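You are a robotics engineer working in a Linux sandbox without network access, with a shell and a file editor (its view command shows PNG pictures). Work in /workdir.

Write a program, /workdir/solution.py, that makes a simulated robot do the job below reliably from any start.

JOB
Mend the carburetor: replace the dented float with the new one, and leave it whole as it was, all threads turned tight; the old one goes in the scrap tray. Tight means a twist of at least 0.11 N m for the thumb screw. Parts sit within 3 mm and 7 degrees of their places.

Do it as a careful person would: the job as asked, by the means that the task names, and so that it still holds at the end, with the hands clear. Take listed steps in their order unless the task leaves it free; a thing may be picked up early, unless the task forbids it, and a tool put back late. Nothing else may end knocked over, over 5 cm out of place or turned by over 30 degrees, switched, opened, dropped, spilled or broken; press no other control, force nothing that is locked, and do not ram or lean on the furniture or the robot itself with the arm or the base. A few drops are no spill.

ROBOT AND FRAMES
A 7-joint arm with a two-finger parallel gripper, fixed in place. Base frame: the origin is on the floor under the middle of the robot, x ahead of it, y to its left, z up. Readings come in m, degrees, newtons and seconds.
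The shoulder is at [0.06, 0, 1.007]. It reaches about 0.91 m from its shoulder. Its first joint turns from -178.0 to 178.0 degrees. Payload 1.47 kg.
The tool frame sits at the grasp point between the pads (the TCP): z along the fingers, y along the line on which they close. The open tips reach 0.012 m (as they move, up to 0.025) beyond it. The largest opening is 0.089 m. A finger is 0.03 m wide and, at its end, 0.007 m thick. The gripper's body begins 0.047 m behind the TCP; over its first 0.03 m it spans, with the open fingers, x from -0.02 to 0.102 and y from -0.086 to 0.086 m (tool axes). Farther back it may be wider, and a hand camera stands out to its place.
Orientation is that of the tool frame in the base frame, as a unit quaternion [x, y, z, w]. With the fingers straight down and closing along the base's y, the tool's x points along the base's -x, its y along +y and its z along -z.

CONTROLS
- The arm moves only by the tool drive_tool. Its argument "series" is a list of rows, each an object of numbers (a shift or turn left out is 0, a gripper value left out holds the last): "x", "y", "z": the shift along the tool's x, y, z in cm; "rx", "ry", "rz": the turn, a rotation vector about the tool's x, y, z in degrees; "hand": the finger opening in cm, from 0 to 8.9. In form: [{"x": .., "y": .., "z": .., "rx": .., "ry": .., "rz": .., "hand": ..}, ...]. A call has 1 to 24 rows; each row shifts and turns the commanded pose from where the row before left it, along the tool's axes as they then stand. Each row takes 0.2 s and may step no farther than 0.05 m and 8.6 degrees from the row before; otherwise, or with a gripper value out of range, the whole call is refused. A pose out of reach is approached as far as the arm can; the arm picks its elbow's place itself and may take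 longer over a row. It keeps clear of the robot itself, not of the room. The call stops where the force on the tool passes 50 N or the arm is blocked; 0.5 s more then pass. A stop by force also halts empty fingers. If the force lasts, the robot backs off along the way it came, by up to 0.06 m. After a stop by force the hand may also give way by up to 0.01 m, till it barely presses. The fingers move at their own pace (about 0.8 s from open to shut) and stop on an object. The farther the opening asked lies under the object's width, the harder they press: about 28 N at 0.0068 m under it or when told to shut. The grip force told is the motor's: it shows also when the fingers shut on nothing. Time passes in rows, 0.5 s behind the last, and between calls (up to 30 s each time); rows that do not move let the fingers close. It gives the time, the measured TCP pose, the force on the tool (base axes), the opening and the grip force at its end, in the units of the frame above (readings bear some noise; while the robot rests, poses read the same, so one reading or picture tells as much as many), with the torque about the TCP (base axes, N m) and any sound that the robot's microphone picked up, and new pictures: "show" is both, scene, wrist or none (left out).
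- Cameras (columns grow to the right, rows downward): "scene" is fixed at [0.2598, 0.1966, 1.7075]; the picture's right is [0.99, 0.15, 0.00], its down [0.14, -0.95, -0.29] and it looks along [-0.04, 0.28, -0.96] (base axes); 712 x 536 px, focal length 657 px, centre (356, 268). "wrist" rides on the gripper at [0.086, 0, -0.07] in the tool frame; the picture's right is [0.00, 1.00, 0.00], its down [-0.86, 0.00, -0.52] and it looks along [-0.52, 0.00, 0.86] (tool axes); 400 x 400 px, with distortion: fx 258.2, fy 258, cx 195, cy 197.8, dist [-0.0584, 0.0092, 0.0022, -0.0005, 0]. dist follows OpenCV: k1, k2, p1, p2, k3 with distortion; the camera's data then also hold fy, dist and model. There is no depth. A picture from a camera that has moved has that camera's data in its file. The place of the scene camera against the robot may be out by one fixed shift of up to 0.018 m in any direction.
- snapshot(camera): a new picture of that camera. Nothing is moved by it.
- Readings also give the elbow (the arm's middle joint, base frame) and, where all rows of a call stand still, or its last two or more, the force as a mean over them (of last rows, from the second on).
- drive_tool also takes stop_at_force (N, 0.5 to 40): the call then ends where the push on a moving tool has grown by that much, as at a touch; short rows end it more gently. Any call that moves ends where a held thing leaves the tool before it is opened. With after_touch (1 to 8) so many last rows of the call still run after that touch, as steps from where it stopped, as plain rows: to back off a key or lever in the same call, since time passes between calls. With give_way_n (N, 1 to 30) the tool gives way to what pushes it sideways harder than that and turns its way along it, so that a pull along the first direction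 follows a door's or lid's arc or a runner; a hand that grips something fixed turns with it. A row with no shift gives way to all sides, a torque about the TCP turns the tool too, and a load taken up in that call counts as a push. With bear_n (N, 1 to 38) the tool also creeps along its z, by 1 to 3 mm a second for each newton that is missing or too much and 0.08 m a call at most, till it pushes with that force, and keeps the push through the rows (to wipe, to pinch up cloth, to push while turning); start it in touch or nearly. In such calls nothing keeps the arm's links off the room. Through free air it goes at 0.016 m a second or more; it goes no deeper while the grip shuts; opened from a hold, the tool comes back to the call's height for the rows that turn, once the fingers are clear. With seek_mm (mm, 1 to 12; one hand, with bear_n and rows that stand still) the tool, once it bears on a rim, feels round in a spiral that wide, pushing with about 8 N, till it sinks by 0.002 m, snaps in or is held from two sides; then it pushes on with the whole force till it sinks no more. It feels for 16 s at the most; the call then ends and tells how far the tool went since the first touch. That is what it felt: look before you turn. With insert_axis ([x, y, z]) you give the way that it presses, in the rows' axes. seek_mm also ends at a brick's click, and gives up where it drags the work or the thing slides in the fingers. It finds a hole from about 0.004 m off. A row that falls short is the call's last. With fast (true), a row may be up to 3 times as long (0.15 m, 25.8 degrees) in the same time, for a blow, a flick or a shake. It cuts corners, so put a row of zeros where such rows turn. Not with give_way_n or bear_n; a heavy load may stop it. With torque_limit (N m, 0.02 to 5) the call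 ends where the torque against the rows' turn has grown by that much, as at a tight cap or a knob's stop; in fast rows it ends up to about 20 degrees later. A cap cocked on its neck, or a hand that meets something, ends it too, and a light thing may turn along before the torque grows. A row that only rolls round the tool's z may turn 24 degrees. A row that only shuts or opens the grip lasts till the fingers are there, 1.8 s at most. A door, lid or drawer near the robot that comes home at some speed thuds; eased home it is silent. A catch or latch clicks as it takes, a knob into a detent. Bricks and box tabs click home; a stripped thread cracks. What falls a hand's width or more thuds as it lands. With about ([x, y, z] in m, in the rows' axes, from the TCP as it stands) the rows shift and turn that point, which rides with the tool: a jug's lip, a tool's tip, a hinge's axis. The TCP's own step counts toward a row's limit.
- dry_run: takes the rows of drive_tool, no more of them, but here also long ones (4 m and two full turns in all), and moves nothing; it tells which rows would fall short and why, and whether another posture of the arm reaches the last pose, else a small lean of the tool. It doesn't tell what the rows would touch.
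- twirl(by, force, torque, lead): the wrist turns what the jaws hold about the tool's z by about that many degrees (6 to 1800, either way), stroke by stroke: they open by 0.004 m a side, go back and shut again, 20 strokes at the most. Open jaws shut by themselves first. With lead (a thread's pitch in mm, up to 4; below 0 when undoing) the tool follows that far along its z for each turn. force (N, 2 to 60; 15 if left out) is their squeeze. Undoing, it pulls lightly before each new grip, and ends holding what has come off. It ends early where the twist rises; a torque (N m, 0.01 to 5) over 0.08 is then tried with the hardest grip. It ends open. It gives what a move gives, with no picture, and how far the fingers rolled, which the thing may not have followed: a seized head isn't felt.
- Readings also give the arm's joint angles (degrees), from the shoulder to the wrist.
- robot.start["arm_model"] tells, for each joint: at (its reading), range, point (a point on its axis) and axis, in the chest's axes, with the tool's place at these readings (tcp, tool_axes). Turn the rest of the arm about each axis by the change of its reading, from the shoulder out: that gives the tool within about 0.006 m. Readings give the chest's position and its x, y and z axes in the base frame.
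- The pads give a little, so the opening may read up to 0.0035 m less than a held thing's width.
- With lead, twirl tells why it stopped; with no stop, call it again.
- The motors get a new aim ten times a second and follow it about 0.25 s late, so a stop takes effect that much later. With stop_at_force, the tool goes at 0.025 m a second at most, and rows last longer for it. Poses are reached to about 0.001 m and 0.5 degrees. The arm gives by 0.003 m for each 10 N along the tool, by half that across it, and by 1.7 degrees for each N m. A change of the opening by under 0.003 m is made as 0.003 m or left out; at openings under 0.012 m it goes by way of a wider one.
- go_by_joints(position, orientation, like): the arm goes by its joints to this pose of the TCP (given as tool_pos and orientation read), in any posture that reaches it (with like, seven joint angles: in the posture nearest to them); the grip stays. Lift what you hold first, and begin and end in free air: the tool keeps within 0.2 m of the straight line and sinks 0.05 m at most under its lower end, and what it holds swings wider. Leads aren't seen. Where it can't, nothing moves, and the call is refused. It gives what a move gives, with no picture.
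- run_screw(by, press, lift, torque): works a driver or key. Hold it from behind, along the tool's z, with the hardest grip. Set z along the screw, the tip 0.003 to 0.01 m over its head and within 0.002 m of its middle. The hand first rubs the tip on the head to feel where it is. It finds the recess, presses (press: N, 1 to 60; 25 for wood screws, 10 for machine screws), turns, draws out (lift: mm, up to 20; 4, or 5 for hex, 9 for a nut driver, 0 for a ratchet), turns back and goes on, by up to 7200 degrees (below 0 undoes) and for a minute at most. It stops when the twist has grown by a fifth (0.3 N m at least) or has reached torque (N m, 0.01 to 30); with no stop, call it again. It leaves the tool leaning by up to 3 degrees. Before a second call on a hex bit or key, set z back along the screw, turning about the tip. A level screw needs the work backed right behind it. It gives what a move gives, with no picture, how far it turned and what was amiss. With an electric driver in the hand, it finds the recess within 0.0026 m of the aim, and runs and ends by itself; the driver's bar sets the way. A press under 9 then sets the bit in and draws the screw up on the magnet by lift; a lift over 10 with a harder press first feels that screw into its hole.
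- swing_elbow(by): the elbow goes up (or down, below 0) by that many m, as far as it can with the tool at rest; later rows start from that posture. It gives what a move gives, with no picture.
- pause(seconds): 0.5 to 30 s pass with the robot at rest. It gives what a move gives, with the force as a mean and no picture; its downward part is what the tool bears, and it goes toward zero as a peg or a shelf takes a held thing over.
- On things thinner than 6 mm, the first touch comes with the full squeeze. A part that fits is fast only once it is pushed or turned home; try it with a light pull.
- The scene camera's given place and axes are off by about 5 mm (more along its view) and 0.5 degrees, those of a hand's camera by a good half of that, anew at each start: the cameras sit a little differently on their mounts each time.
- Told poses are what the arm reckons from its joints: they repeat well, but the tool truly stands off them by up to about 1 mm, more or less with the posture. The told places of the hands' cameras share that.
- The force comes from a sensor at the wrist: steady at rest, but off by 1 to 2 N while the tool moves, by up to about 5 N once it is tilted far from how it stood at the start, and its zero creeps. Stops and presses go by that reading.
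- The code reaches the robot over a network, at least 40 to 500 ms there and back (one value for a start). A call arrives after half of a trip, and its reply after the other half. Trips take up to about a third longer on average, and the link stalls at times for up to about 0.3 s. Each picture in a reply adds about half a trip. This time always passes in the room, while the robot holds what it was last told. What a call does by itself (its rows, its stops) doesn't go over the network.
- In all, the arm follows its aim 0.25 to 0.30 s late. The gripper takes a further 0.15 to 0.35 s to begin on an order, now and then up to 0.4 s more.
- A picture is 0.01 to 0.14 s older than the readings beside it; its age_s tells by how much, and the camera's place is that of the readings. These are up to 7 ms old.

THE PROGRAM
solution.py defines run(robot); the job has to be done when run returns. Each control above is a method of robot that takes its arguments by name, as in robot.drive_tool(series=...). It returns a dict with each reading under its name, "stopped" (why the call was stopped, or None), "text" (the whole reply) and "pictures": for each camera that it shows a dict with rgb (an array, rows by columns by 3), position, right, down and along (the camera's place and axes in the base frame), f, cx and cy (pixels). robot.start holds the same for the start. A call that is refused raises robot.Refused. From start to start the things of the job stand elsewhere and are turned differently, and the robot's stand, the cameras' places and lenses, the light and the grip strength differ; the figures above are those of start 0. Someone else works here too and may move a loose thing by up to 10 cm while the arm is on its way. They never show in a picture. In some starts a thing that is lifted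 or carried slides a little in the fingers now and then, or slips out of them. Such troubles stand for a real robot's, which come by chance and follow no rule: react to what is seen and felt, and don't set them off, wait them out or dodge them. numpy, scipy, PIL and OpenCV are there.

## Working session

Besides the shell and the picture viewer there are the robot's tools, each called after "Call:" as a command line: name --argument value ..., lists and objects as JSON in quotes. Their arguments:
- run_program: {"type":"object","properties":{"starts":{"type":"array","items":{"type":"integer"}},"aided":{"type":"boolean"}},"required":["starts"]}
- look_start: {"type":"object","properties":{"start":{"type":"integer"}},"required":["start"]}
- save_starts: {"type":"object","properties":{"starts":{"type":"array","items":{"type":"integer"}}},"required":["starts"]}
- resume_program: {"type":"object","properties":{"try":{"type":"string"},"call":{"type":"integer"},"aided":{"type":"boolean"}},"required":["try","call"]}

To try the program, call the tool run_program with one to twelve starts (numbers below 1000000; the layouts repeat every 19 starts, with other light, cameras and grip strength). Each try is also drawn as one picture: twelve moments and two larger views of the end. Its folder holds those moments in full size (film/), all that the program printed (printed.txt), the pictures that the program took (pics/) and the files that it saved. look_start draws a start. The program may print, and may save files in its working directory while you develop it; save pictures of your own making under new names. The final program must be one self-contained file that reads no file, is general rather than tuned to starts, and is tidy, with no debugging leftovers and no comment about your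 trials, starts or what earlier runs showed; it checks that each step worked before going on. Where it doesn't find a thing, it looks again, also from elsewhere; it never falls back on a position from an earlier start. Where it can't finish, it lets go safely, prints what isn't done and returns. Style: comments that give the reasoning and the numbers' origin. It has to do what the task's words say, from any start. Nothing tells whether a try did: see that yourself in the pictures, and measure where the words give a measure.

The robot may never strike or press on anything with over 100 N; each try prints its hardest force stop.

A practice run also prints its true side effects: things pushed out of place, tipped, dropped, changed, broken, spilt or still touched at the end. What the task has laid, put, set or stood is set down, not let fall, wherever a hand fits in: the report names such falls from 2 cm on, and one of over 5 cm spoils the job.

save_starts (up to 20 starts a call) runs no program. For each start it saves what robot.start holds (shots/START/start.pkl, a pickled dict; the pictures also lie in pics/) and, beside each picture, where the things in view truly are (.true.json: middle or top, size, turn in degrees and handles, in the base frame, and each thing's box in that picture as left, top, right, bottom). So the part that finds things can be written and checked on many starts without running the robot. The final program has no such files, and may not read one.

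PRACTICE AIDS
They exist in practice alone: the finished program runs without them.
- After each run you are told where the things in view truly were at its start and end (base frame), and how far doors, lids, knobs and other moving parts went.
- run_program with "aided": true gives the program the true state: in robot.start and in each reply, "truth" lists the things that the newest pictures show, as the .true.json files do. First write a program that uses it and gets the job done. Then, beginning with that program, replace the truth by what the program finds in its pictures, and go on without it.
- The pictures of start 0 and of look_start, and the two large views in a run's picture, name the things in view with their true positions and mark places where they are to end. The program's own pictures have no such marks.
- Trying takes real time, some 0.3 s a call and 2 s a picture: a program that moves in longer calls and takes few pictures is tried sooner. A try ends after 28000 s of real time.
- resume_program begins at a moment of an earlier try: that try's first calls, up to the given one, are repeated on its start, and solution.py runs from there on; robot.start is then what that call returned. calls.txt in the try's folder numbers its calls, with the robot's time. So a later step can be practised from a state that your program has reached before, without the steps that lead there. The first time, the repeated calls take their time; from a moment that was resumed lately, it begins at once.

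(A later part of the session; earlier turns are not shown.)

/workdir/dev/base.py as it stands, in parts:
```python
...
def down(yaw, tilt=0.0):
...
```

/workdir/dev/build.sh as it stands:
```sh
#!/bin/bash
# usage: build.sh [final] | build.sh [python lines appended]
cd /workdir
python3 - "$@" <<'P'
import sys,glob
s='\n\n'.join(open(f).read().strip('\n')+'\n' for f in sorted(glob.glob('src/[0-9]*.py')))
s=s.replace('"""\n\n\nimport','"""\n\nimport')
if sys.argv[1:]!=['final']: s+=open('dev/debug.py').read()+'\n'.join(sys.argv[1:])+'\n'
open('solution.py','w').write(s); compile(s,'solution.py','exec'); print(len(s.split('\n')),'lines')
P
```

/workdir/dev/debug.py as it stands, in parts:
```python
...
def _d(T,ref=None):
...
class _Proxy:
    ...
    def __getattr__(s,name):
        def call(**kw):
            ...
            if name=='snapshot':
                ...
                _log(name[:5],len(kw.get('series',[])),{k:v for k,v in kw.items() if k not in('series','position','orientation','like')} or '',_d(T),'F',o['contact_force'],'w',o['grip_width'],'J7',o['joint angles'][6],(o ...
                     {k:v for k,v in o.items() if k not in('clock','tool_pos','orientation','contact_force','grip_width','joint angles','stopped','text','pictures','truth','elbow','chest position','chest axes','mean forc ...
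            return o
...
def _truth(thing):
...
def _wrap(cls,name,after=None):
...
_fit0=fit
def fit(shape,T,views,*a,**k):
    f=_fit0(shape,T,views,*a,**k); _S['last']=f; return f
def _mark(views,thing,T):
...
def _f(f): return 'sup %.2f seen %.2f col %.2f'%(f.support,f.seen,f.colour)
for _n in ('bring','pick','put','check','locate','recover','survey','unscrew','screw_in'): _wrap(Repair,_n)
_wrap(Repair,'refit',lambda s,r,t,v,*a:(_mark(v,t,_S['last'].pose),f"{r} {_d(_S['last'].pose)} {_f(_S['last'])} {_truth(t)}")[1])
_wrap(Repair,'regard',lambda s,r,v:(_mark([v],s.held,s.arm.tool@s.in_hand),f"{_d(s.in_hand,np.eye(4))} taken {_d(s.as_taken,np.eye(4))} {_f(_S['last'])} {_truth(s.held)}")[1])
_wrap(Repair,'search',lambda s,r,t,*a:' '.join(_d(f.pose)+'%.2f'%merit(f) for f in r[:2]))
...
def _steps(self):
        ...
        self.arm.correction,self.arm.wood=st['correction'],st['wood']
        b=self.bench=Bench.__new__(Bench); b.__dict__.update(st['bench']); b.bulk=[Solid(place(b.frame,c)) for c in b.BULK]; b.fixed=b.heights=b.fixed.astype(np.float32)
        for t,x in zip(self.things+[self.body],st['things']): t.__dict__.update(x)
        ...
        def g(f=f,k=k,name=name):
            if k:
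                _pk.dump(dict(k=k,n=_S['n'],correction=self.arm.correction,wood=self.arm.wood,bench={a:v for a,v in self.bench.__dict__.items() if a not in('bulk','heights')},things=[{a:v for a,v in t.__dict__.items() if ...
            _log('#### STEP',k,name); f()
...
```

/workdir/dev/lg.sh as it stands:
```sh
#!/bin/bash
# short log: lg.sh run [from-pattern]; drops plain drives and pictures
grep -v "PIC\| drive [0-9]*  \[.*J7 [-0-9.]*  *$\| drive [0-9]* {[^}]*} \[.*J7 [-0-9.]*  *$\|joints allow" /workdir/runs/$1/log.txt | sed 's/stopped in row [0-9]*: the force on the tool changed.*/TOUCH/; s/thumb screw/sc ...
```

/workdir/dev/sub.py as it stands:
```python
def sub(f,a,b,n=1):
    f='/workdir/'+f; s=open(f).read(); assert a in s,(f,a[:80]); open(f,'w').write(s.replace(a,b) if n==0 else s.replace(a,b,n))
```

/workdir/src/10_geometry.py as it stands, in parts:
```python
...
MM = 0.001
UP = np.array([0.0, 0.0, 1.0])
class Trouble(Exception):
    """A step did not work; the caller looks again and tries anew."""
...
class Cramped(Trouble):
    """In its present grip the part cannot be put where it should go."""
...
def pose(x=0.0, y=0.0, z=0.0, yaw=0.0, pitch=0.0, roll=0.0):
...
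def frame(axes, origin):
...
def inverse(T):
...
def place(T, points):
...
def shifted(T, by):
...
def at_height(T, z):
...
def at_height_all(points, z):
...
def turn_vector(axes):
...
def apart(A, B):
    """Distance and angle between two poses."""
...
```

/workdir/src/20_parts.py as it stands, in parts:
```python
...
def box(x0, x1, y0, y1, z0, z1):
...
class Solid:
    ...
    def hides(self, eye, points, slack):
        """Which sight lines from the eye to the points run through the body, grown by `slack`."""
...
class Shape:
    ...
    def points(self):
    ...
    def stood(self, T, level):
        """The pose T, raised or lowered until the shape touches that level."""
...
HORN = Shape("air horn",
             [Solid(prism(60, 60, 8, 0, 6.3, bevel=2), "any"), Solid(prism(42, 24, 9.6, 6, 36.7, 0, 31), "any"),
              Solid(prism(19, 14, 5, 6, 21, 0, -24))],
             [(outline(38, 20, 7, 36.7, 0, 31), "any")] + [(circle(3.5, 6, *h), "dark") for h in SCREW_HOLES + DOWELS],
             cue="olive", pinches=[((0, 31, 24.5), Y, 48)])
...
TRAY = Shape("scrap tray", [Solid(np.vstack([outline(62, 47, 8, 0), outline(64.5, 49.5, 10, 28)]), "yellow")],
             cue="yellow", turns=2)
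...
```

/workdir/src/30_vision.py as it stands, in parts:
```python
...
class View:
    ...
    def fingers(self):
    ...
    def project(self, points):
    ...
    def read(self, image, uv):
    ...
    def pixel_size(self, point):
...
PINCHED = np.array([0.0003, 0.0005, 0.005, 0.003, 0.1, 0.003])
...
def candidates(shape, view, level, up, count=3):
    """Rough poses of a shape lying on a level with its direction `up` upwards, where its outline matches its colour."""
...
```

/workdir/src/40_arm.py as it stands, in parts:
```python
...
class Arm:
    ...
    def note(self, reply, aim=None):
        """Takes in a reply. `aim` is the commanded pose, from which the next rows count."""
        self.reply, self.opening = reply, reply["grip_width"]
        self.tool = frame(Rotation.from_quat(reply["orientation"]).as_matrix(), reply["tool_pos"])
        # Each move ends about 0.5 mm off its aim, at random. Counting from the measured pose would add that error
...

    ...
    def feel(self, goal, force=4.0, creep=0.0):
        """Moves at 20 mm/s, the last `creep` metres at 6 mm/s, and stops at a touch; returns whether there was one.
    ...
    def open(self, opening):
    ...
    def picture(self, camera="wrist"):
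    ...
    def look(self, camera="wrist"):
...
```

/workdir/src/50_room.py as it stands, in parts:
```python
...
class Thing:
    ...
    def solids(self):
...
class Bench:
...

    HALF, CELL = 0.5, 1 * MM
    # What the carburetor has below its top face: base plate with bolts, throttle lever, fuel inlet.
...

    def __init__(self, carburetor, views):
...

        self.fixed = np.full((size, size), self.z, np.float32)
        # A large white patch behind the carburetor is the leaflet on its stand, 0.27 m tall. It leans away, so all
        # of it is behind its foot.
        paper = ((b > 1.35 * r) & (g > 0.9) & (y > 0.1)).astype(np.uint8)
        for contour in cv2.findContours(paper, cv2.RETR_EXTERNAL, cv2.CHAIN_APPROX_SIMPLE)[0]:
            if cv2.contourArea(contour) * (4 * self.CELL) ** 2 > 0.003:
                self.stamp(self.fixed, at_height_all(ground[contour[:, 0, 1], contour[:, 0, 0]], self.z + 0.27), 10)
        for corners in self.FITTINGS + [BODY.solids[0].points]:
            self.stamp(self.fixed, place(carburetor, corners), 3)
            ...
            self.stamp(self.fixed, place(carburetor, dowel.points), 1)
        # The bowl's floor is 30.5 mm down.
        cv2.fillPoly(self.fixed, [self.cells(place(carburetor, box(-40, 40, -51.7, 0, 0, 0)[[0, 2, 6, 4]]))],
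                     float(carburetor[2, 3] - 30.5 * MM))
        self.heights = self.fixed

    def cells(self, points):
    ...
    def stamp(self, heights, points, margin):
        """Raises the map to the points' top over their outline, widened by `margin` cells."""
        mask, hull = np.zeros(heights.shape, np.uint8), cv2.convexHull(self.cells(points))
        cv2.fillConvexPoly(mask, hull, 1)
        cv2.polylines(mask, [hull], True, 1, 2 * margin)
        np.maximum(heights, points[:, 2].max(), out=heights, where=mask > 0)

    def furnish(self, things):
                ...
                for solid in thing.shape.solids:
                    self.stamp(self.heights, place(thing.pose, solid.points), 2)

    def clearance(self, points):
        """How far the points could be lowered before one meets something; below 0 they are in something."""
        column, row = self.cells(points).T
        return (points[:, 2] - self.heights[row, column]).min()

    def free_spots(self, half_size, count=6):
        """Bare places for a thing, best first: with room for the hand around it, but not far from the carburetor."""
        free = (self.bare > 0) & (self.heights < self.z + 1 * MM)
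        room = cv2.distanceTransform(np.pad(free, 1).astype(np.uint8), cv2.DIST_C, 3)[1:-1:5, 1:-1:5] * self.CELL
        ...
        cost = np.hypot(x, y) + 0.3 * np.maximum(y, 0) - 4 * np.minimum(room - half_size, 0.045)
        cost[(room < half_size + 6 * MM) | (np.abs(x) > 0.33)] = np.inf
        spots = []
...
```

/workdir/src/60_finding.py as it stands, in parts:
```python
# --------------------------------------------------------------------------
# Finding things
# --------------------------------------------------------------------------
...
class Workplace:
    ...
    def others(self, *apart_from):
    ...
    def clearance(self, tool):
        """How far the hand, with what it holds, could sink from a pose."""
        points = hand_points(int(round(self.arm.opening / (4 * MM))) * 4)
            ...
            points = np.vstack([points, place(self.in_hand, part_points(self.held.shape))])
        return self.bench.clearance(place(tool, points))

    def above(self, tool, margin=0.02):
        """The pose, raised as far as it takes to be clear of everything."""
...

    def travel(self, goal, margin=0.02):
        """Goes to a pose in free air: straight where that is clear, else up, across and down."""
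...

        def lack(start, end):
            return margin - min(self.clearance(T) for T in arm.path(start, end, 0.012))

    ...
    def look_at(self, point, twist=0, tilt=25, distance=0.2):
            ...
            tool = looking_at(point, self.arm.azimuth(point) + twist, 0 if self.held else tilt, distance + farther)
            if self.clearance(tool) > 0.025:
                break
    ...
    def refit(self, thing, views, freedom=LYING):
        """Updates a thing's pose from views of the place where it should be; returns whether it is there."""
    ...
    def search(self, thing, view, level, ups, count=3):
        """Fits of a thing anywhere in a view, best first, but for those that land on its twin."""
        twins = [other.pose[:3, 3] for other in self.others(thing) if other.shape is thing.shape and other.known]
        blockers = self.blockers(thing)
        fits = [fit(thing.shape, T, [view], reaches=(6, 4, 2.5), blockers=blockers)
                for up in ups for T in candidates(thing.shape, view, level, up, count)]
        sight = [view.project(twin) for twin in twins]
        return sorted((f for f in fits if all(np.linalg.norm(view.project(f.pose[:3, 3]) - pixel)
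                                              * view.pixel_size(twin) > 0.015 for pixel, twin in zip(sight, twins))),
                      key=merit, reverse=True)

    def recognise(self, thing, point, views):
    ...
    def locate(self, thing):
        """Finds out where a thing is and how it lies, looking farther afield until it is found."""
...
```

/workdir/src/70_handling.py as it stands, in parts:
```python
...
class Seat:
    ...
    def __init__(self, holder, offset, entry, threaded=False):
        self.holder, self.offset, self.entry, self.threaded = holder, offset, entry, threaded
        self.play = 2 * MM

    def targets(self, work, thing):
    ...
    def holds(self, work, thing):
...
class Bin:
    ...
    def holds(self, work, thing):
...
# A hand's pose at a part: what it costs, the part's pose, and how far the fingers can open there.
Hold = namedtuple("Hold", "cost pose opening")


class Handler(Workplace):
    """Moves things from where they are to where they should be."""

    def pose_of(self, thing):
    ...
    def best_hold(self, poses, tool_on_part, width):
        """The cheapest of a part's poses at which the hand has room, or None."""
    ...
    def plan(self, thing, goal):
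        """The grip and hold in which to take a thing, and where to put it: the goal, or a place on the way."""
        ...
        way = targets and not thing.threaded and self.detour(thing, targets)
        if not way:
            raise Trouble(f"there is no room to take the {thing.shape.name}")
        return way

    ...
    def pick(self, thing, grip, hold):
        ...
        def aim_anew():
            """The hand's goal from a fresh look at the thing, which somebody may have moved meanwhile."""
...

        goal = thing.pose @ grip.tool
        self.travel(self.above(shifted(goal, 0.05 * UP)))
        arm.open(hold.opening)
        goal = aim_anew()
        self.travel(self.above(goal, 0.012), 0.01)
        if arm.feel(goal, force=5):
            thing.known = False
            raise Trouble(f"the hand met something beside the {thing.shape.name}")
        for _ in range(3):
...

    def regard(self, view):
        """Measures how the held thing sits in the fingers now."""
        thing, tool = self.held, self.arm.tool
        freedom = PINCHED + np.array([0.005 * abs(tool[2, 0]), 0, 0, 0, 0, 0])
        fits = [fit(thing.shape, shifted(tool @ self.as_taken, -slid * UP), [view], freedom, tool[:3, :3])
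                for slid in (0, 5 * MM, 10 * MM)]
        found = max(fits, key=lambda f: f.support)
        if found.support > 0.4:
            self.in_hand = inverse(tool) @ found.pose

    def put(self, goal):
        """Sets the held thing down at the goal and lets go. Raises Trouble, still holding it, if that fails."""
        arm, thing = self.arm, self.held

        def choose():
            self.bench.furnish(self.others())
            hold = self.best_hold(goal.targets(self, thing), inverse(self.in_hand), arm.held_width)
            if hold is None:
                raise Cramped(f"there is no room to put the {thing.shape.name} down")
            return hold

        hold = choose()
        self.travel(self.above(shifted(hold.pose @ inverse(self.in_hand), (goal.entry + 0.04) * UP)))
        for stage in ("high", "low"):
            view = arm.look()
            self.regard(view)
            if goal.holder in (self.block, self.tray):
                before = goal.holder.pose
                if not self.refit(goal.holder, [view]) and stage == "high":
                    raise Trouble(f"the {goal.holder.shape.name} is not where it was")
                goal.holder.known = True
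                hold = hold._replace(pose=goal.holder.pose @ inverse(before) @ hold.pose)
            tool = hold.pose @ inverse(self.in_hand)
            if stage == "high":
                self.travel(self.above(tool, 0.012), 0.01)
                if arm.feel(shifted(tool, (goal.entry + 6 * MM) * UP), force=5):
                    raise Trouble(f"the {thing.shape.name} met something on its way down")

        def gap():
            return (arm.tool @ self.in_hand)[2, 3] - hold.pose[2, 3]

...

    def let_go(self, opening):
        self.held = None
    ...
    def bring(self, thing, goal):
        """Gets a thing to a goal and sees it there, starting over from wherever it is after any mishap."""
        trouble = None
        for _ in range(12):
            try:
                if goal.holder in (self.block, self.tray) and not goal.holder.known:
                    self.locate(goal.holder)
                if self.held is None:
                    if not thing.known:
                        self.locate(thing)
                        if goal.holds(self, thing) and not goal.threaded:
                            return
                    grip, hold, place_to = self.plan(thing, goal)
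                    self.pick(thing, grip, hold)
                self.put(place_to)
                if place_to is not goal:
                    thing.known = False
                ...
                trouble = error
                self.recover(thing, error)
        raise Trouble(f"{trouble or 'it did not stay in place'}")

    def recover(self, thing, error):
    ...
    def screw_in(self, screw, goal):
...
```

```bash
cd /workdir; W=200 dev/lg.sh 011_start1 | sed 's/{.stops so far.*//' | sed -n '91,140p'; python3 dev/rep.py 011_start1 "[161,167,170,194,200,203,206,210]" n 400
```

```text
 216 658.6 drive 1 {'stop_at_force': 8} [-1.7 -30.2 7.1 | 89.9 2.5 179.9] F [0.4, -0.3, 0.4] w 0.042 J7 -21.6 
 217 660.4 drive 14 {'stop_at_force': 3} [-1.8 -29.2 2.9 | 90 2.4 -180] F [3.2, 0, 0] w 0.042 J7 -20.6 TOUCH
 218 660.4 = regard [-3.1 1.1 14.5 | 90 -0 -177.7] taken [-2.8 0 16.5 | 90 0 -180] sup 0.01 seen 0.73 col 0.79 T [-1.5 -0.5 -0.9] yaw -0 tilt 2 
 219 661.5 drive 1 {'stop_at_force': 12} [-2.1 -30.2 5.7 | 89.9 2.6 -180] F [0.7, 0.2, 0.2] w 0.042 J7 -21.3 
 220 662.3 drive 1 {'stop_at_force': 8} [-0.8 -29.2 6.8 | 89.9 2.5 -180] F [0.3, -0.3, 0.2] w 0.042 J7 -21.3 
 221 664.9 drive 14 {'stop_at_force': 3} [-0.9 -28.7 -1.8 | 89.9 2.1 179.9] F [-0.2, -0.2, 0.7] w 0.042 J7 -19.7 TOUCH
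 222 664.9 = regard [-3.1 1.1 14.5 | 90 -0 -177.7] taken [-2.8 0 16.5 | 90 0 -180] sup 0.01 seen 0.73 col 0.76 T [-1.5 -1. -1.3] yaw -0 tilt 2 
 223 665.8 drive 1 {'stop_at_force': 12} [-1 -28.8 1.5 | 89.9 2.1 179.9] F [-0.1, -0.2, 0.1] w 0.042 J7 -20.6 
 224 666.9 drive 2 {'stop_at_force': 8} [-0.9 -30.7 7.1 | 90.1 2.4 -179.5] F [0.3, -0.2, 0.4] w 0.042 J7 -22.7 
 225 668.5 drive 14 {'stop_at_force': 3} [-0.9 -30.5 4.7 | 90 1.9 -179.8] F [2, -0.6, 1] w 0.042 J7 -22.6 TOUCH
 226 668.5 = regard [-3 0.9 16.1 | 90 -0 -175.4] taken [-2.8 0 16.5 | 90 0 -180] sup 0.12 seen 0.74 col 0.75 T [-1.1 -0.3 -0.4] yaw -0 tilt 2 
 227 669.4 drive 1 {'stop_at_force': 12} [-0.9 -32.3 7.7 | 89.9 2.2 -179.7] F [0.3, -0.3, 0.4] w 0.042 J7 -23.5 
 228 670.2 drive 1 {'stop_at_force': 8} [-0 -28.1 8.2 | 90 5 179.7] F [0.1, -0.1, 0.6] w 0.042 J7 -17.4 
 229 672.9 drive 14 {'stop_at_force': 3} [0.5 -27.9 -0.6 | 90 5 179.7] F [0.2, -0.2, 0.6] w 0.042 J7 -13.2 TOUCH
 230 672.9 = regard [-3 0.9 16.1 | 90 -0 -175.4] taken [-2.8 0 16.5 | 90 0 -180] sup 0.01 seen 0.73 col 0.76 T [-1.6 -1.1 0. ] yaw -0 tilt 5 
 231 673.8 drive 1 {'stop_at_force': 12} [0.3 -28 2.2 | 90 5 179.7] F [0.3, -0.6, 0.1] w 0.042 J7 -12.5 
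 232 674.9 drive 2 {'stop_at_force': 8} [-2.2 -31.2 8.4 | 89.9 4.4 -179.9] F [-0.1, -0.1, 0.5] w 0.042 J7 -18.7 
 233 676.7 drive 14 {'stop_at_force': 3} [-2.9 -29.5 5.3 | 90 4.2 -179.9] F [2.7, 0.2, 1.5] w 0.042 J7 -17.3 TOUCH
 234 676.7 = regard [-3 1 16.6 | 90 -0 -174.6] taken [-2.8 0 16.5 | 90 0 -180] sup 0.02 seen 0.74 col 0.74 T [-1.2 -0.7 0.5] yaw -0 tilt 4 
 235 677.6 drive 1 {'stop_at_force': 12} [-2.7 -30.9 7.5 | 89.9 4.5 -179.9] F [0.1, 0, 0.2] w 0.042 J7 -18.4 
 236 678.5 drive 1 {'stop_at_force': 8} [1.1 -31.3 8.8 | 89.9 5.5 -179.8] F [0.2, -0.1, 0.3] w 0.042 J7 -17.2 
 237 680.1 drive 14 {'stop_at_force': 3} [0.8 -29.7 5.8 | 90 5.2 -179.9] F [2.1, -0.1, 1.6] w 0.042 J7 -16.2 TOUCH
 238 680.1 = regard [-3.3 1.1 14.5 | 90 -0 -178.6] taken [-2.8 0 16.5 | 90 0 -180] sup 0.00 seen 0.77 col 0.58 T [-1.1 -1.1 -0.7] yaw -0 tilt 5 
 239 681.1 drive 1 {'stop_at_force': 12} [0.4 -31.6 9.1 | 90 5.8 -179.9] F [0.3, -0.4, 0.6] w 0.042 J7 -17 
 240 681.9 drive 1 {'stop_at_force': 8} [-2.6 -30 9.2 | 90 1.9 -179.9] F [0.4, -0.4, 0.7] w 0.042 J7 -22.8 
 241 684.8 drive 15 {'stop_at_force': 3} [-2.1 -28.4 -1.9 | 90 1.5 -180] F [-0.2, -0.8, 1.2] w 0.042 J7 -20.3 TOUCH
 242 684.8 = regard [-3.3 1.1 14.5 | 90 -0 -178.6] taken [-2.8 0 16.5 | 90 0 -180] sup 0.01 seen 0.73 col 0.75 T [-1.2 -0.2 -1.1] yaw -0 tilt 1 
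 243 685.8 drive 1 {'stop_at_force': 12} [-2.6 -28.5 1.1 | 90 1.5 -180] F [0.5, -0.3, 0.4] w 0.042 J7 -21.3 
 243 685.8 !! put Seat Trouble the new float does not go in
 243 685.8 > recover new float
 244 686.6 drive 1 {'stop_at_force': 14} [-2.3 -28.6 2.4 | 90 1.5 -180] F [0.2, -0.3, 0.1] w 0.042 J7 -21.6 
 244 686.6 > put Seat
 245 687.8 drive 2 [-1.2 -29.7 44.8 | 89.9 1.5 -179.9] F [0.1, -0.5, 0.3] w 0.042 J7 -28.1 
 246 687.8 = regard [-2.9 0.9 15.8 | 90 -0 -176.9] taken [-2.8 0 16.5 | 90 0 -180] sup 0.10 seen 0.78 col 0.74 T [-0.9 -1.3 0.4] yaw -0 tilt 1 
 247 689 drive 2 [-1.3 -29.6 6.9 | 89.8 3 179.9] F [0.3, -0.8, 0.3] w 0.042 J7 -20.7 
 248 690 drive 2 {'stop_at_force': 5} [-1.9 -30.1 10.8 | 89.8 3 179.8] F [0.2, -0.2, 0.2] w 0.042 J7 -21.7 
 249 690 = regard [-3 1.1 15.6 | 90 0 -177.1] taken [-2.8 0 16.5 | 90 0 -180] sup 0.02 seen 0.74 col 0.80 T [-1.4 -0.4 0.2] yaw -0 tilt 2 
 250 691 drive 1 {'stop_at_force': 8} [-1.9 -30 10.8 | 89.8 3 179.8] F [0.2, 0, 0] w 0.042 J7 -21.6 
 251 694.1 drive 16 {'stop_at_force': 3} [-1.6 -28.9 -1.3 | 89.8 3 179.8] F [-0.1, -0.3, 0.9] w 0.042 J7 -18.1 TOUCH
 252 694.1 = regard [-3 1.1 15.6 | 90 0 -177.1] taken [-2.8 0 16.5 | 90 0 -180] sup 0.00 seen 0.77 col 0.59 T [-1.7 -0.6 -0.7] yaw -0 tilt 2 
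 253 695 drive 1 {'stop_at_force': 12} [-1.6 -28.9 1.6 | 89.8 2.9 179.8] F [0, 0.1, 0.1] w 0.042 J7 -19.1 
 254 696 drive 2 {'stop_at_force': 8} [-1.2 -30.3 7.9 | 90.3 2.9 -179.8] F [0.2, -0.2, 0.4] w 0.042 J7 -22.2 
 255 698.4 drive 14 {'stop_at_force': 3} [-1.1 -28.9 0.2 | 90.2 2.9 -179.6] F [1.7, 0, 0] w 0.042 J7 -19.7 TOUCH
 256 698.4 = regard [-3 1.1 15.6 | 90 0 -177.1] taken [-2.8 0 16.5 | 90 0 -180] sup 0.01 seen 0.73 col 0.81 T [-1. -0.7 -0.2] yaw -0 tilt 2 
 257 699.4 drive 1 {'stop_at_force': 12} [-1 -29.6 4.1 | 90.2 2.7 -179.6] F [1.9, 0.1, 1.1] w 0.042 J7 -21.3 
 258 700.4 drive 2 {'stop_at_force': 8} [0.3 -30.7 8.9 | 90.2 2.9 179.9] F [0.1, -0.2, 0.1] w 0.042 J7 -22.4 
 259 702.5 drive 14 {'stop_at_force': 3} [-0.1 -29.1 2.7 | 90.2 2.6 179.9] F [3, 0.1, 0.2] w 0.042 J7 -20.7 TOUCH
 260 702.5 = regard [-3 1.1 15.6 | 90 0 -177.1] taken [-2.8 0 16.5 | 90 0 -180] sup 0.01 seen 0.73 col 0.77 T [-1.2 -0.6 0.3] yaw -0 tilt 2 
 261 703.4 drive 1 {'stop_at_force': 12} [-0.2 -30.6 5.8 | 90.2 2.9 179.9] F [0, -0.2, 0.5] w 0.042 J7 -21.7 
 262 704.2 drive 1 {'stop_at_force': 8} [-1.6 -30.8 8.1 | 89.7 2.9 179.9] F [0.2, -0.4, 0] w 0.042 J7 -21.9 
```

View /workdir/v/m.png

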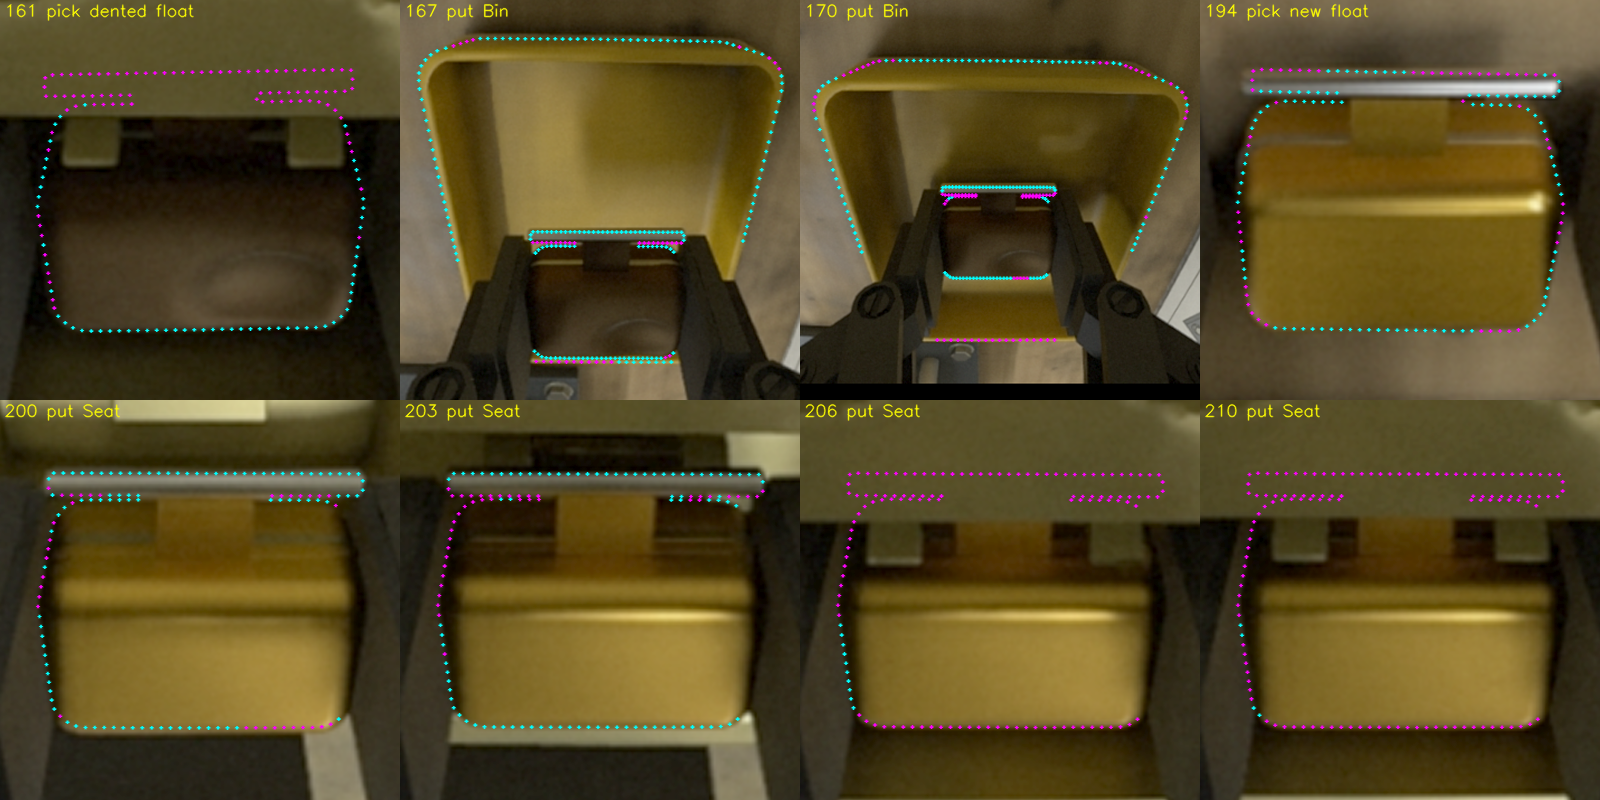

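```bash
cd /workdir; python3 - <<'E'
exec(open('dev/sub.py').read())
f='src/50_room.py'
sub(f,'''        # A large white patch behind the carburetor is the leaflet on its stand, 0.27 m tall. It leans away, so all
        # of it is behind its foot.
        paper = ((b > 1.35 * r) & (g > 0.9) & (y > 0.1)).astype(np.uint8)
        for contour in cv2.findContours(paper, cv2.RETR_EXTERNAL, cv2.CHAIN_APPROX_SIMPLE)[0]:
            if cv2.contourArea(contour) * (4 * self.CELL) ** 2 > 0.003:
                self.stamp(self.fixed, at_height_all(ground[contour[:, 0, 1], contour[:, 0, 0]], self.z + 0.27), 10)
''','''        # A large white patch behind the carburetor is the leaflet on its stand, 0.27 m tall. It leans away, rising
        # less than 4 mm for each mm behind its foot.
        paper = ((b > 1.35 * r) & (g > 0.9) & (y > 0.1)).astype(np.uint8)
        for contour in cv2.findContours(paper, cv2.RETR_EXTERNAL, cv2.CHAIN_APPROX_SIMPLE)[0]:
            if cv2.contourArea(contour) * (4 * self.CELL) ** 2 > 0.003:
                self.stamp(self.fixed, at_height_all(ground[contour[:, 0, 1], contour[:, 0, 0]], self.z + 0.27), 10)
        np.minimum(self.fixed, self.z + 4 * self.CELL * np.cumsum(self.fixed > self.z + 0.1, axis=0), out=self.fixed)
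        # Whatever stands beyond the work area's sides (the ignition leads do) is taken to be 0.15 m tall.
        self.fixed[(self.bare == 0) & (np.abs(np.arange(size) * self.CELL - self.HALF) > self.SIDE)] = self.z + 0.15
''')
sub(f,'''    HALF, CELL = 0.5, 1 * MM''','''    HALF, CELL, SIDE = 0.5, 1 * MM, 0.335''')
sub(f,'''        # The bowl's floor is 30.5 mm down.
        cv2.fillPoly(self.fixed, [self.cells(place(carburetor, box(-40, 40, -51.7, 0, 0, 0)[[0, 2, 6, 4]]))],
                     float(carburetor[2, 3] - 30.5 * MM))
        self.heights = self.fixed
''','''        # The bowl, less 1 mm all round; its floor is 30.5 mm down.
        cv2.fillPoly(self.fixed, [self.cells(place(carburetor, box(-38.4, 38.4, -50.4, -1, 0, 0)[[0, 2, 6, 4]]))],
                     float(carburetor[2, 3] - 30.5 * MM))
        self.furnish([])
''')
sub(f,'''                    self.stamp(self.heights, place(thing.pose, solid.points), 2)

    def clearance(self, points):
        """How far the points could be lowered before one meets something; below 0 they are in something."""
        column, row = self.cells(points).T
        return (points[:, 2] - self.heights[row, column]).min()
''','''                    self.stamp(self.heights, place(thing.pose, solid.points), 2)
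        # Fast moves have no fine force stop. They keep 10 mm from all sides, since the arm cuts corners, and stay
        # over the tallest loose thing (37 mm) everywhere, since somebody may have moved it.
        self.padded = np.maximum(cv2.dilate(self.heights, np.ones((21, 21))), self.z + 37 * MM)

    def clearance(self, points, fast=False):
        """How far the points could be lowered before one meets something; below 0 they are in something."""
        column, row = self.cells(points).T
        return (points[:, 2] - (self.padded if fast else self.heights)[row, column]).min()
''')
sub(f,"(np.abs(x) > 0.33)]","(np.abs(x) > self.SIDE - half_size - 0.02)]")
sub(f,'''        mask, hull = np.zeros(heights.shape, np.uint8), cv2.convexHull(self.cells(points))
        cv2.fillConvexPoly(mask, hull, 1)
        cv2.polylines(mask, [hull], True, 1, 2 * margin)
        np.maximum(heights, points[:, 2].max(), out=heights, where=mask > 0)
''','''        hull = cv2.convexHull(self.cells(points))
        low, high = np.maximum(hull.min(axis=(0, 1)) - margin, 0), hull.max(axis=(0, 1)) + margin + 1
        patch = heights[low[1]:high[1], low[0]:high[0]]
        mask = np.zeros(patch.shape, np.uint8)
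        cv2.fillConvexPoly(mask, hull - low, 1)
        cv2.polylines(mask, [hull - low], True, 1, 2 * margin)
        np.maximum(patch, points[:, 2].max(), out=patch, where=mask > 0)
''')
f='src/60_finding.py'
sub(f,'''        """How far the hand, with what it holds, could sink from a pose."""''','''        """How far the hand, with what it holds, could sink from a pose and still be free to move fast."""''')
sub(f,"return self.bench.clearance(place(tool, points))","return self.bench.clearance(place(tool, points), fast=True)")
sub(f,'''    def above(self, tool, margin=0.02):''','''    def above(self, tool, margin=0.015):''')
sub(f,'''    def travel(self, goal, margin=0.02):''','''    def travel(self, goal):''')
sub(f,"return margin - min(self.clearance(T)","return 0.012 - min(self.clearance(T)")
sub(f,"if self.clearance(tool) > 0.025:","if self.clearance(tool) > 0.015:")
sub(f,'''        """Fits of a thing anywhere in a view, best first, but for those that land on its twin."""
        twins = [other.pose[:3, 3] for other in self.others(thing) if other.shape is thing.shape and other.known]
        blockers = self.blockers(thing)
        fits = [fit(thing.shape, T, [view], reaches=(6, 4, 2.5), blockers=blockers)
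                for up in ups for T in candidates(thing.shape, view, level, up, count)]
        sight = [view.project(twin) for twin in twins]
        return sorted((f for f in fits if all(np.linalg.norm(view.project(f.pose[:3, 3]) - pixel)
                                              * view.pixel_size(twin) > 0.015 for pixel, twin in zip(sight, twins))),
                      key=merit, reverse=True)
''','''        """Fits of a thing anywhere in a view, best first, but for those that are some other thing's picture."""
        blockers = self.blockers(thing)
        taken = [solid for other in self.others(thing) if other.known and other.shape.cue in LOOK_ALIKE[thing.shape.cue]
                 for solid in other.solids()]

        def mistaken(T):
            sight = view.eye + 2 * (T[None, :3, 3] - view.eye)
            return any(solid.hides(view.eye, sight, 1 * MM)[0] for solid in taken)

        fits = [fit(thing.shape, T, [view], reaches=(6, 4, 2.5), blockers=blockers)
                for up in ups for T in candidates(thing.shape, view, level, up, count) if not mistaken(T)]
        return sorted((found for found in fits if not mistaken(found.pose)), key=merit, reverse=True)
''')
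sub(f,'''        taken = [solid for other in self.others(thing) if other.known and other.shape.cue in LOOK_ALIKE[thing.shape.cue]
                 for solid in other.solids()]
''','''        # The screws look like each other, and pieces of the air horn and the tray like a brass float.
        alike = (HORN, TRAY) if thing is self.new_float else (thing.shape,)
        taken = [solid for other in self.others(thing) if other.known and other.shape in alike
                 for solid in other.solids()]
''')
f='src/40_arm.py'
sub(f,'''        self.reply, self.opening = reply, reply["grip_width"]
''','''        self.reply, self.opening, self.force = reply, reply["grip_width"], np.array(reply["contact_force"])
''')
f='src/70_handling.py'
sub(f,"        self.play = 2 * MM\n","        # Stopping less than halfway in tells a part that stands on the rim from one that is home.\n        self.play = 0.45 * entry\n")
sub(f,'''# --------------------------------------------------------------------------
# Picking up''','''class Anywhere(Parking):
    """Any bare place on the bench, leaning as it does in the fingers."""

    def targets(self, work, thing):
        axes = frame(work.pose_of(thing)[:3, :3], np.zeros(3))
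        return [thing.shape.stood(pose(*spot, yaw=yaw) @ axes, work.bench.z)
                for spot in work.bench.free_spots(np.abs(thing.shape.points).max()) for yaw in (0, 60, -60, 120, -120)]


# --------------------------------------------------------------------------
# Picking up''')
sub(f,'''        goal = thing.pose @ grip.tool
        self.travel(self.above(shifted(goal, 0.05 * UP)))
        arm.open(hold.opening)
        goal = aim_anew()
        self.travel(self.above(goal, 0.012), 0.01)
        if arm.feel(goal, force=5):
''','''        arm.open(hold.opening)
        self.travel(self.above(thing.pose @ grip.tool))
        goal = aim_anew()
        arm.feel(at_height(goal, arm.aim[2, 3]))
        if arm.feel(goal, force=5):
''')
s=open('/workdir/'+f).read()
a=s.index("    def regard(self, view):"); b=s.index("    def let_go(self")
s=s[:a]+'''    def regard(self, view):
        """Measures whether the held thing has slid or turned in the fingers."""
        thing, tool = self.held, self.arm.tool
        taken, blockers = tool @ self.as_taken, self.blockers(thing)
        freedom = PINCHED + np.array([0.005 * abs(tool[2, 0]), 0, 0, 0, 0, 0])
        slid, turned = [max((fit(thing.shape, shifted(taken, -down * UP), [view], freedom * only, tool[:3, :3],
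                                 blockers=blockers) for down in (0, 5 * MM, 10 * MM)), key=lambda f: f.support)
                        for only in ((1, 1, 1, 1, 0.01, 1), 1)]
        # From one picture a part's place is unsure by 1 mm and its turn by 3 degrees; less than that is no change.
        found = turned if turned.support > slid.support + 0.1 and apart(turned.pose, taken)[1] > 4 else slid
        if found.support > 0.4:
            length, angle = apart(found.pose, taken)
            self.in_hand = inverse(tool) @ found.pose if length > 1.7 * MM or angle > 4 else self.as_taken.copy()
            self.in_hand[1, 3] = self.as_taken[1, 3]

    def put(self, goal):
        """Sets the held thing down at the goal and lets go. Raises Trouble, still holding it, if that fails."""
        arm, thing = self.arm, self.held
        self.bench.furnish(self.others())
        hold = self.best_hold(goal.targets(self, thing), inverse(self.in_hand), arm.held_width)
        if hold is None:
            raise Cramped(f"there is no room to put the {thing.shape.name} down")
        target = hold.pose
        self.travel(self.above(shifted(target @ inverse(self.in_hand), (goal.entry + 0.02) * UP)))
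        for high in (True, False):
            view = arm.look()
            self.regard(view)
            if goal.holder in (self.block, self.tray):
                before = goal.holder.pose
                if not self.refit(goal.holder, [view]) and high:
                    raise Trouble(f"the {goal.holder.shape.name} is not where it was")
                goal.holder.known = True
                target = goal.holder.pose @ inverse(before) @ target
            if high and arm.feel(shifted(target @ inverse(self.in_hand), (goal.entry + 6 * MM) * UP), force=5):
                raise Trouble(f"the {thing.shape.name} met something on its way down")

        # If it lands on a rim, it is lifted and tried a little to each side.
        for aside in SEARCH if isinstance(goal, Seat) else SEARCH[:1]:
            if self.lower(shifted(target, self.bench.frame[:3, :2] @ aside), goal):
                break
        else:
            raise Trouble(f"the {thing.shape.name} does not go down into its place")
        thing.pose = target
        if goal.threaded:
            self.held = arm.held_width = None
            self.screw_in(thing, goal)
        self.let_go(hold.opening)

    def lower(self, target, goal):
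        """Lowers the held thing until it rests; returns whether it got down to the target, else lifts it again."""
        arm = self.arm

        def gap():
            return self.pose_of(self.held)[2, 3] - target[2, 3]

        tool = target @ inverse(self.in_hand)
        arm.feel(at_height(tool, max(arm.aim[2, 3], tool[2, 3] + goal.entry + 3 * MM)), force=8)
        at_rest, deepest = arm.force, tool[2, 3] - 4 * MM
        for _ in range(4):
            arm.feel(at_height(arm.aim, deepest), force=3, creep=0.03)
            push = (arm.force - at_rest) * (1, 1, 0)
            if gap() < goal.play or np.linalg.norm(push) < 1.0:
                break
            # A slope pushes it towards the middle of its seat.
            arm.feel(shifted(arm.aim, 0.7 * MM * push / np.linalg.norm(push)), force=8)
        if gap() > goal.play:
            self.regard(arm.look())
        if gap() < goal.play:
            return True
        arm.feel(shifted(arm.aim, (goal.entry + 3 * MM - min(gap(), goal.entry)) * UP), force=12)
        return False

'''+s[b:]
open('/workdir/'+f,'w').write(s)
sub(f,'''Hold = namedtuple("Hold", "cost pose opening")
''','''Hold = namedtuple("Hold", "cost pose opening")
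# Offsets at which a part is offered to its seat. The seats have 0.5 to 1 mm of play, and the aim is good to 2 mm.
SEARCH = np.array([(0, 0), (0, 1), (0, -1), (1, 0), (-1, 0), (1.2, 1.2), (-1.2, -1.2), (1.2, -1.2), (-1.2, 1.2),
                   (0, 2.2), (0, -2.2), (2.2, 0), (-2.2, 0)]) * MM
''')
sub(f,'''        trouble = None
        for _ in range(12):
            try:
                if goal.holder in (self.block, self.tray) and not goal.holder.known:
                    self.locate(goal.holder)
                if self.held is None:
                    if not thing.known:
                        self.locate(thing)
                        if goal.holds(self, thing) and not goal.threaded:
                            return
                    grip, hold, place_to = self.plan(thing, goal)
                    self.pick(thing, grip, hold)
                self.put(place_to)
''','''        trouble, place_to = "it did not stay in place", goal
        for _ in range(12):
            try:
                for holder in {goal.holder, place_to.holder} & {self.block, self.tray}:
                    if not holder.known:
                        self.locate(holder)
                if self.held is None:
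                    if not thing.known:
                        self.locate(thing)
                        if goal.holds(self, thing) and not goal.threaded:
                            return
                    grip, hold, place_to = self.plan(thing, goal)
                    self.pick(thing, grip, hold)
                self.put(place_to)
''')
sub(f,'''                self.recover(thing, error)
        raise Trouble(f"{trouble or 'it did not stay in place'}")
''','''                place_to = Anywhere() if isinstance(error, Cramped) else place_to
                self.recover(thing, error)
        raise Trouble(trouble)
''')
sub(f,'''        if not way:
            raise Trouble(f"there is no room to take''','''        if not way:
            thing.known = False
            raise Trouble(f"there is no room to take''')
f='dev/debug.py'
sub(f,"'mean force',","'mean force','stops so far',")
sub(f,"b.fixed=b.heights=b.fixed.astype(np.float32)","b.furnish([])")
sub(f,"not in('bulk','heights')","not in('bulk','heights','padded')")
sub(f,"""    f=_fit0(shape,T,views,*a,**k); _S['last']=f; return f""","""    f=_fit0(shape,T,views,*a,**k); _S['last']=f; _S.setdefault('fits',[]).append(f); del _S['fits'][:-6]; return f""")
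sub(f,"""taken {_d(s.as_taken,np.eye(4))} {_f(_S['last'])} {_truth(s.held)}")[1])""","""taken {_d(s.as_taken,np.eye(4))} {_rg(s)} {_truth(s.held)}")[1])
def _rg(s):
    o=[]
    for L in (_S['fits'][:3],_S['fits'][3:]):
        f=max(L,key=lambda f:f.support); D=inverse(s.arm.tool)@f.pose
        o.append('(%.2f %s %.1f)'%(f.support,(D-s.as_taken)[:3,3]*1000,np.degrees(turn_vector(D[:3,:3]@s.as_taken[:3,:3].T)[1])))
    return ' '.join(o)""")
sub(f,"for _n in ('bring',","_wrap(Repair,'lower',lambda s,r,t,g:f'{r} gap {1000*(s.pose_of(s.held)[2,3]-t[2,3]):.1f} target {_d(t)}')\nfor _n in ('bring',")
E
dev/build.sh
```

```text
1670 lines
```

Call:
run_program --starts '[1]' --aided true

```text
start 1: the program ran to its end; ended at 796 s after 276 calls; force stops 0; side effects: none; picture: runs/012_start1/film.png
truly, at the start (base frame, m): new float middle [0.496, -0.225, 0.73], turned 178.0 degrees; air horn middle [0.466, -0.07, 0.854], turned -90.0 degrees; thumb screw middle [0.426, -0.02, 0.843], turned -90.0 degrees; thumb screw middle [0.426, -0.12, 0.843], turned -90.0 degrees; scrap top [0.563, 0.122, 0.724], turned -90.0 degrees; screw block middle [0.56, -0.24, 0.729], turned -90.0 degrees; scrap tray middle [0.563, 0.122, 0.734], turned -90.0 degrees; leaflet middle [0.765, -0.072, 0.853], turned -87.0 degrees
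truly, at the end (base frame, m): new float middle [0.496, -0.225, 0.73], turned 178.0 degrees; bowl baffle middle [0.442, -0.07, 0.84], turned -90.0 degrees; air horn middle [0.373, -0.316, 0.739], turned -90.0 degrees; thumb screw middle [0.56, -0.219, 0.74], turned 75.0 degrees; thumb screw middle [0.56, -0.263, 0.74], turned 121.0 degrees; dented float middle [0.439, -0.07, 0.816], turned -90.0 degrees; scrap top [0.563, 0.122, 0.724], turned -90.0 degrees; screw block middle [0.56, -0.24, 0.729], turned -90.0 degrees; scrap tray middle [0.563, 0.122, 0.734], turned -90.0 degrees; leaflet middle [0.765, -0.072, 0.853], turned -87.0 degrees; coil lead middle [0.492, -0.474, 0.816]
Stopped: the baffle is not where it was. Not done: lift out the baffle; put the dented float in the tray; fit the new float; put the baffle back; put the air horn back; tighten the first screw; tighten the second screw.
```

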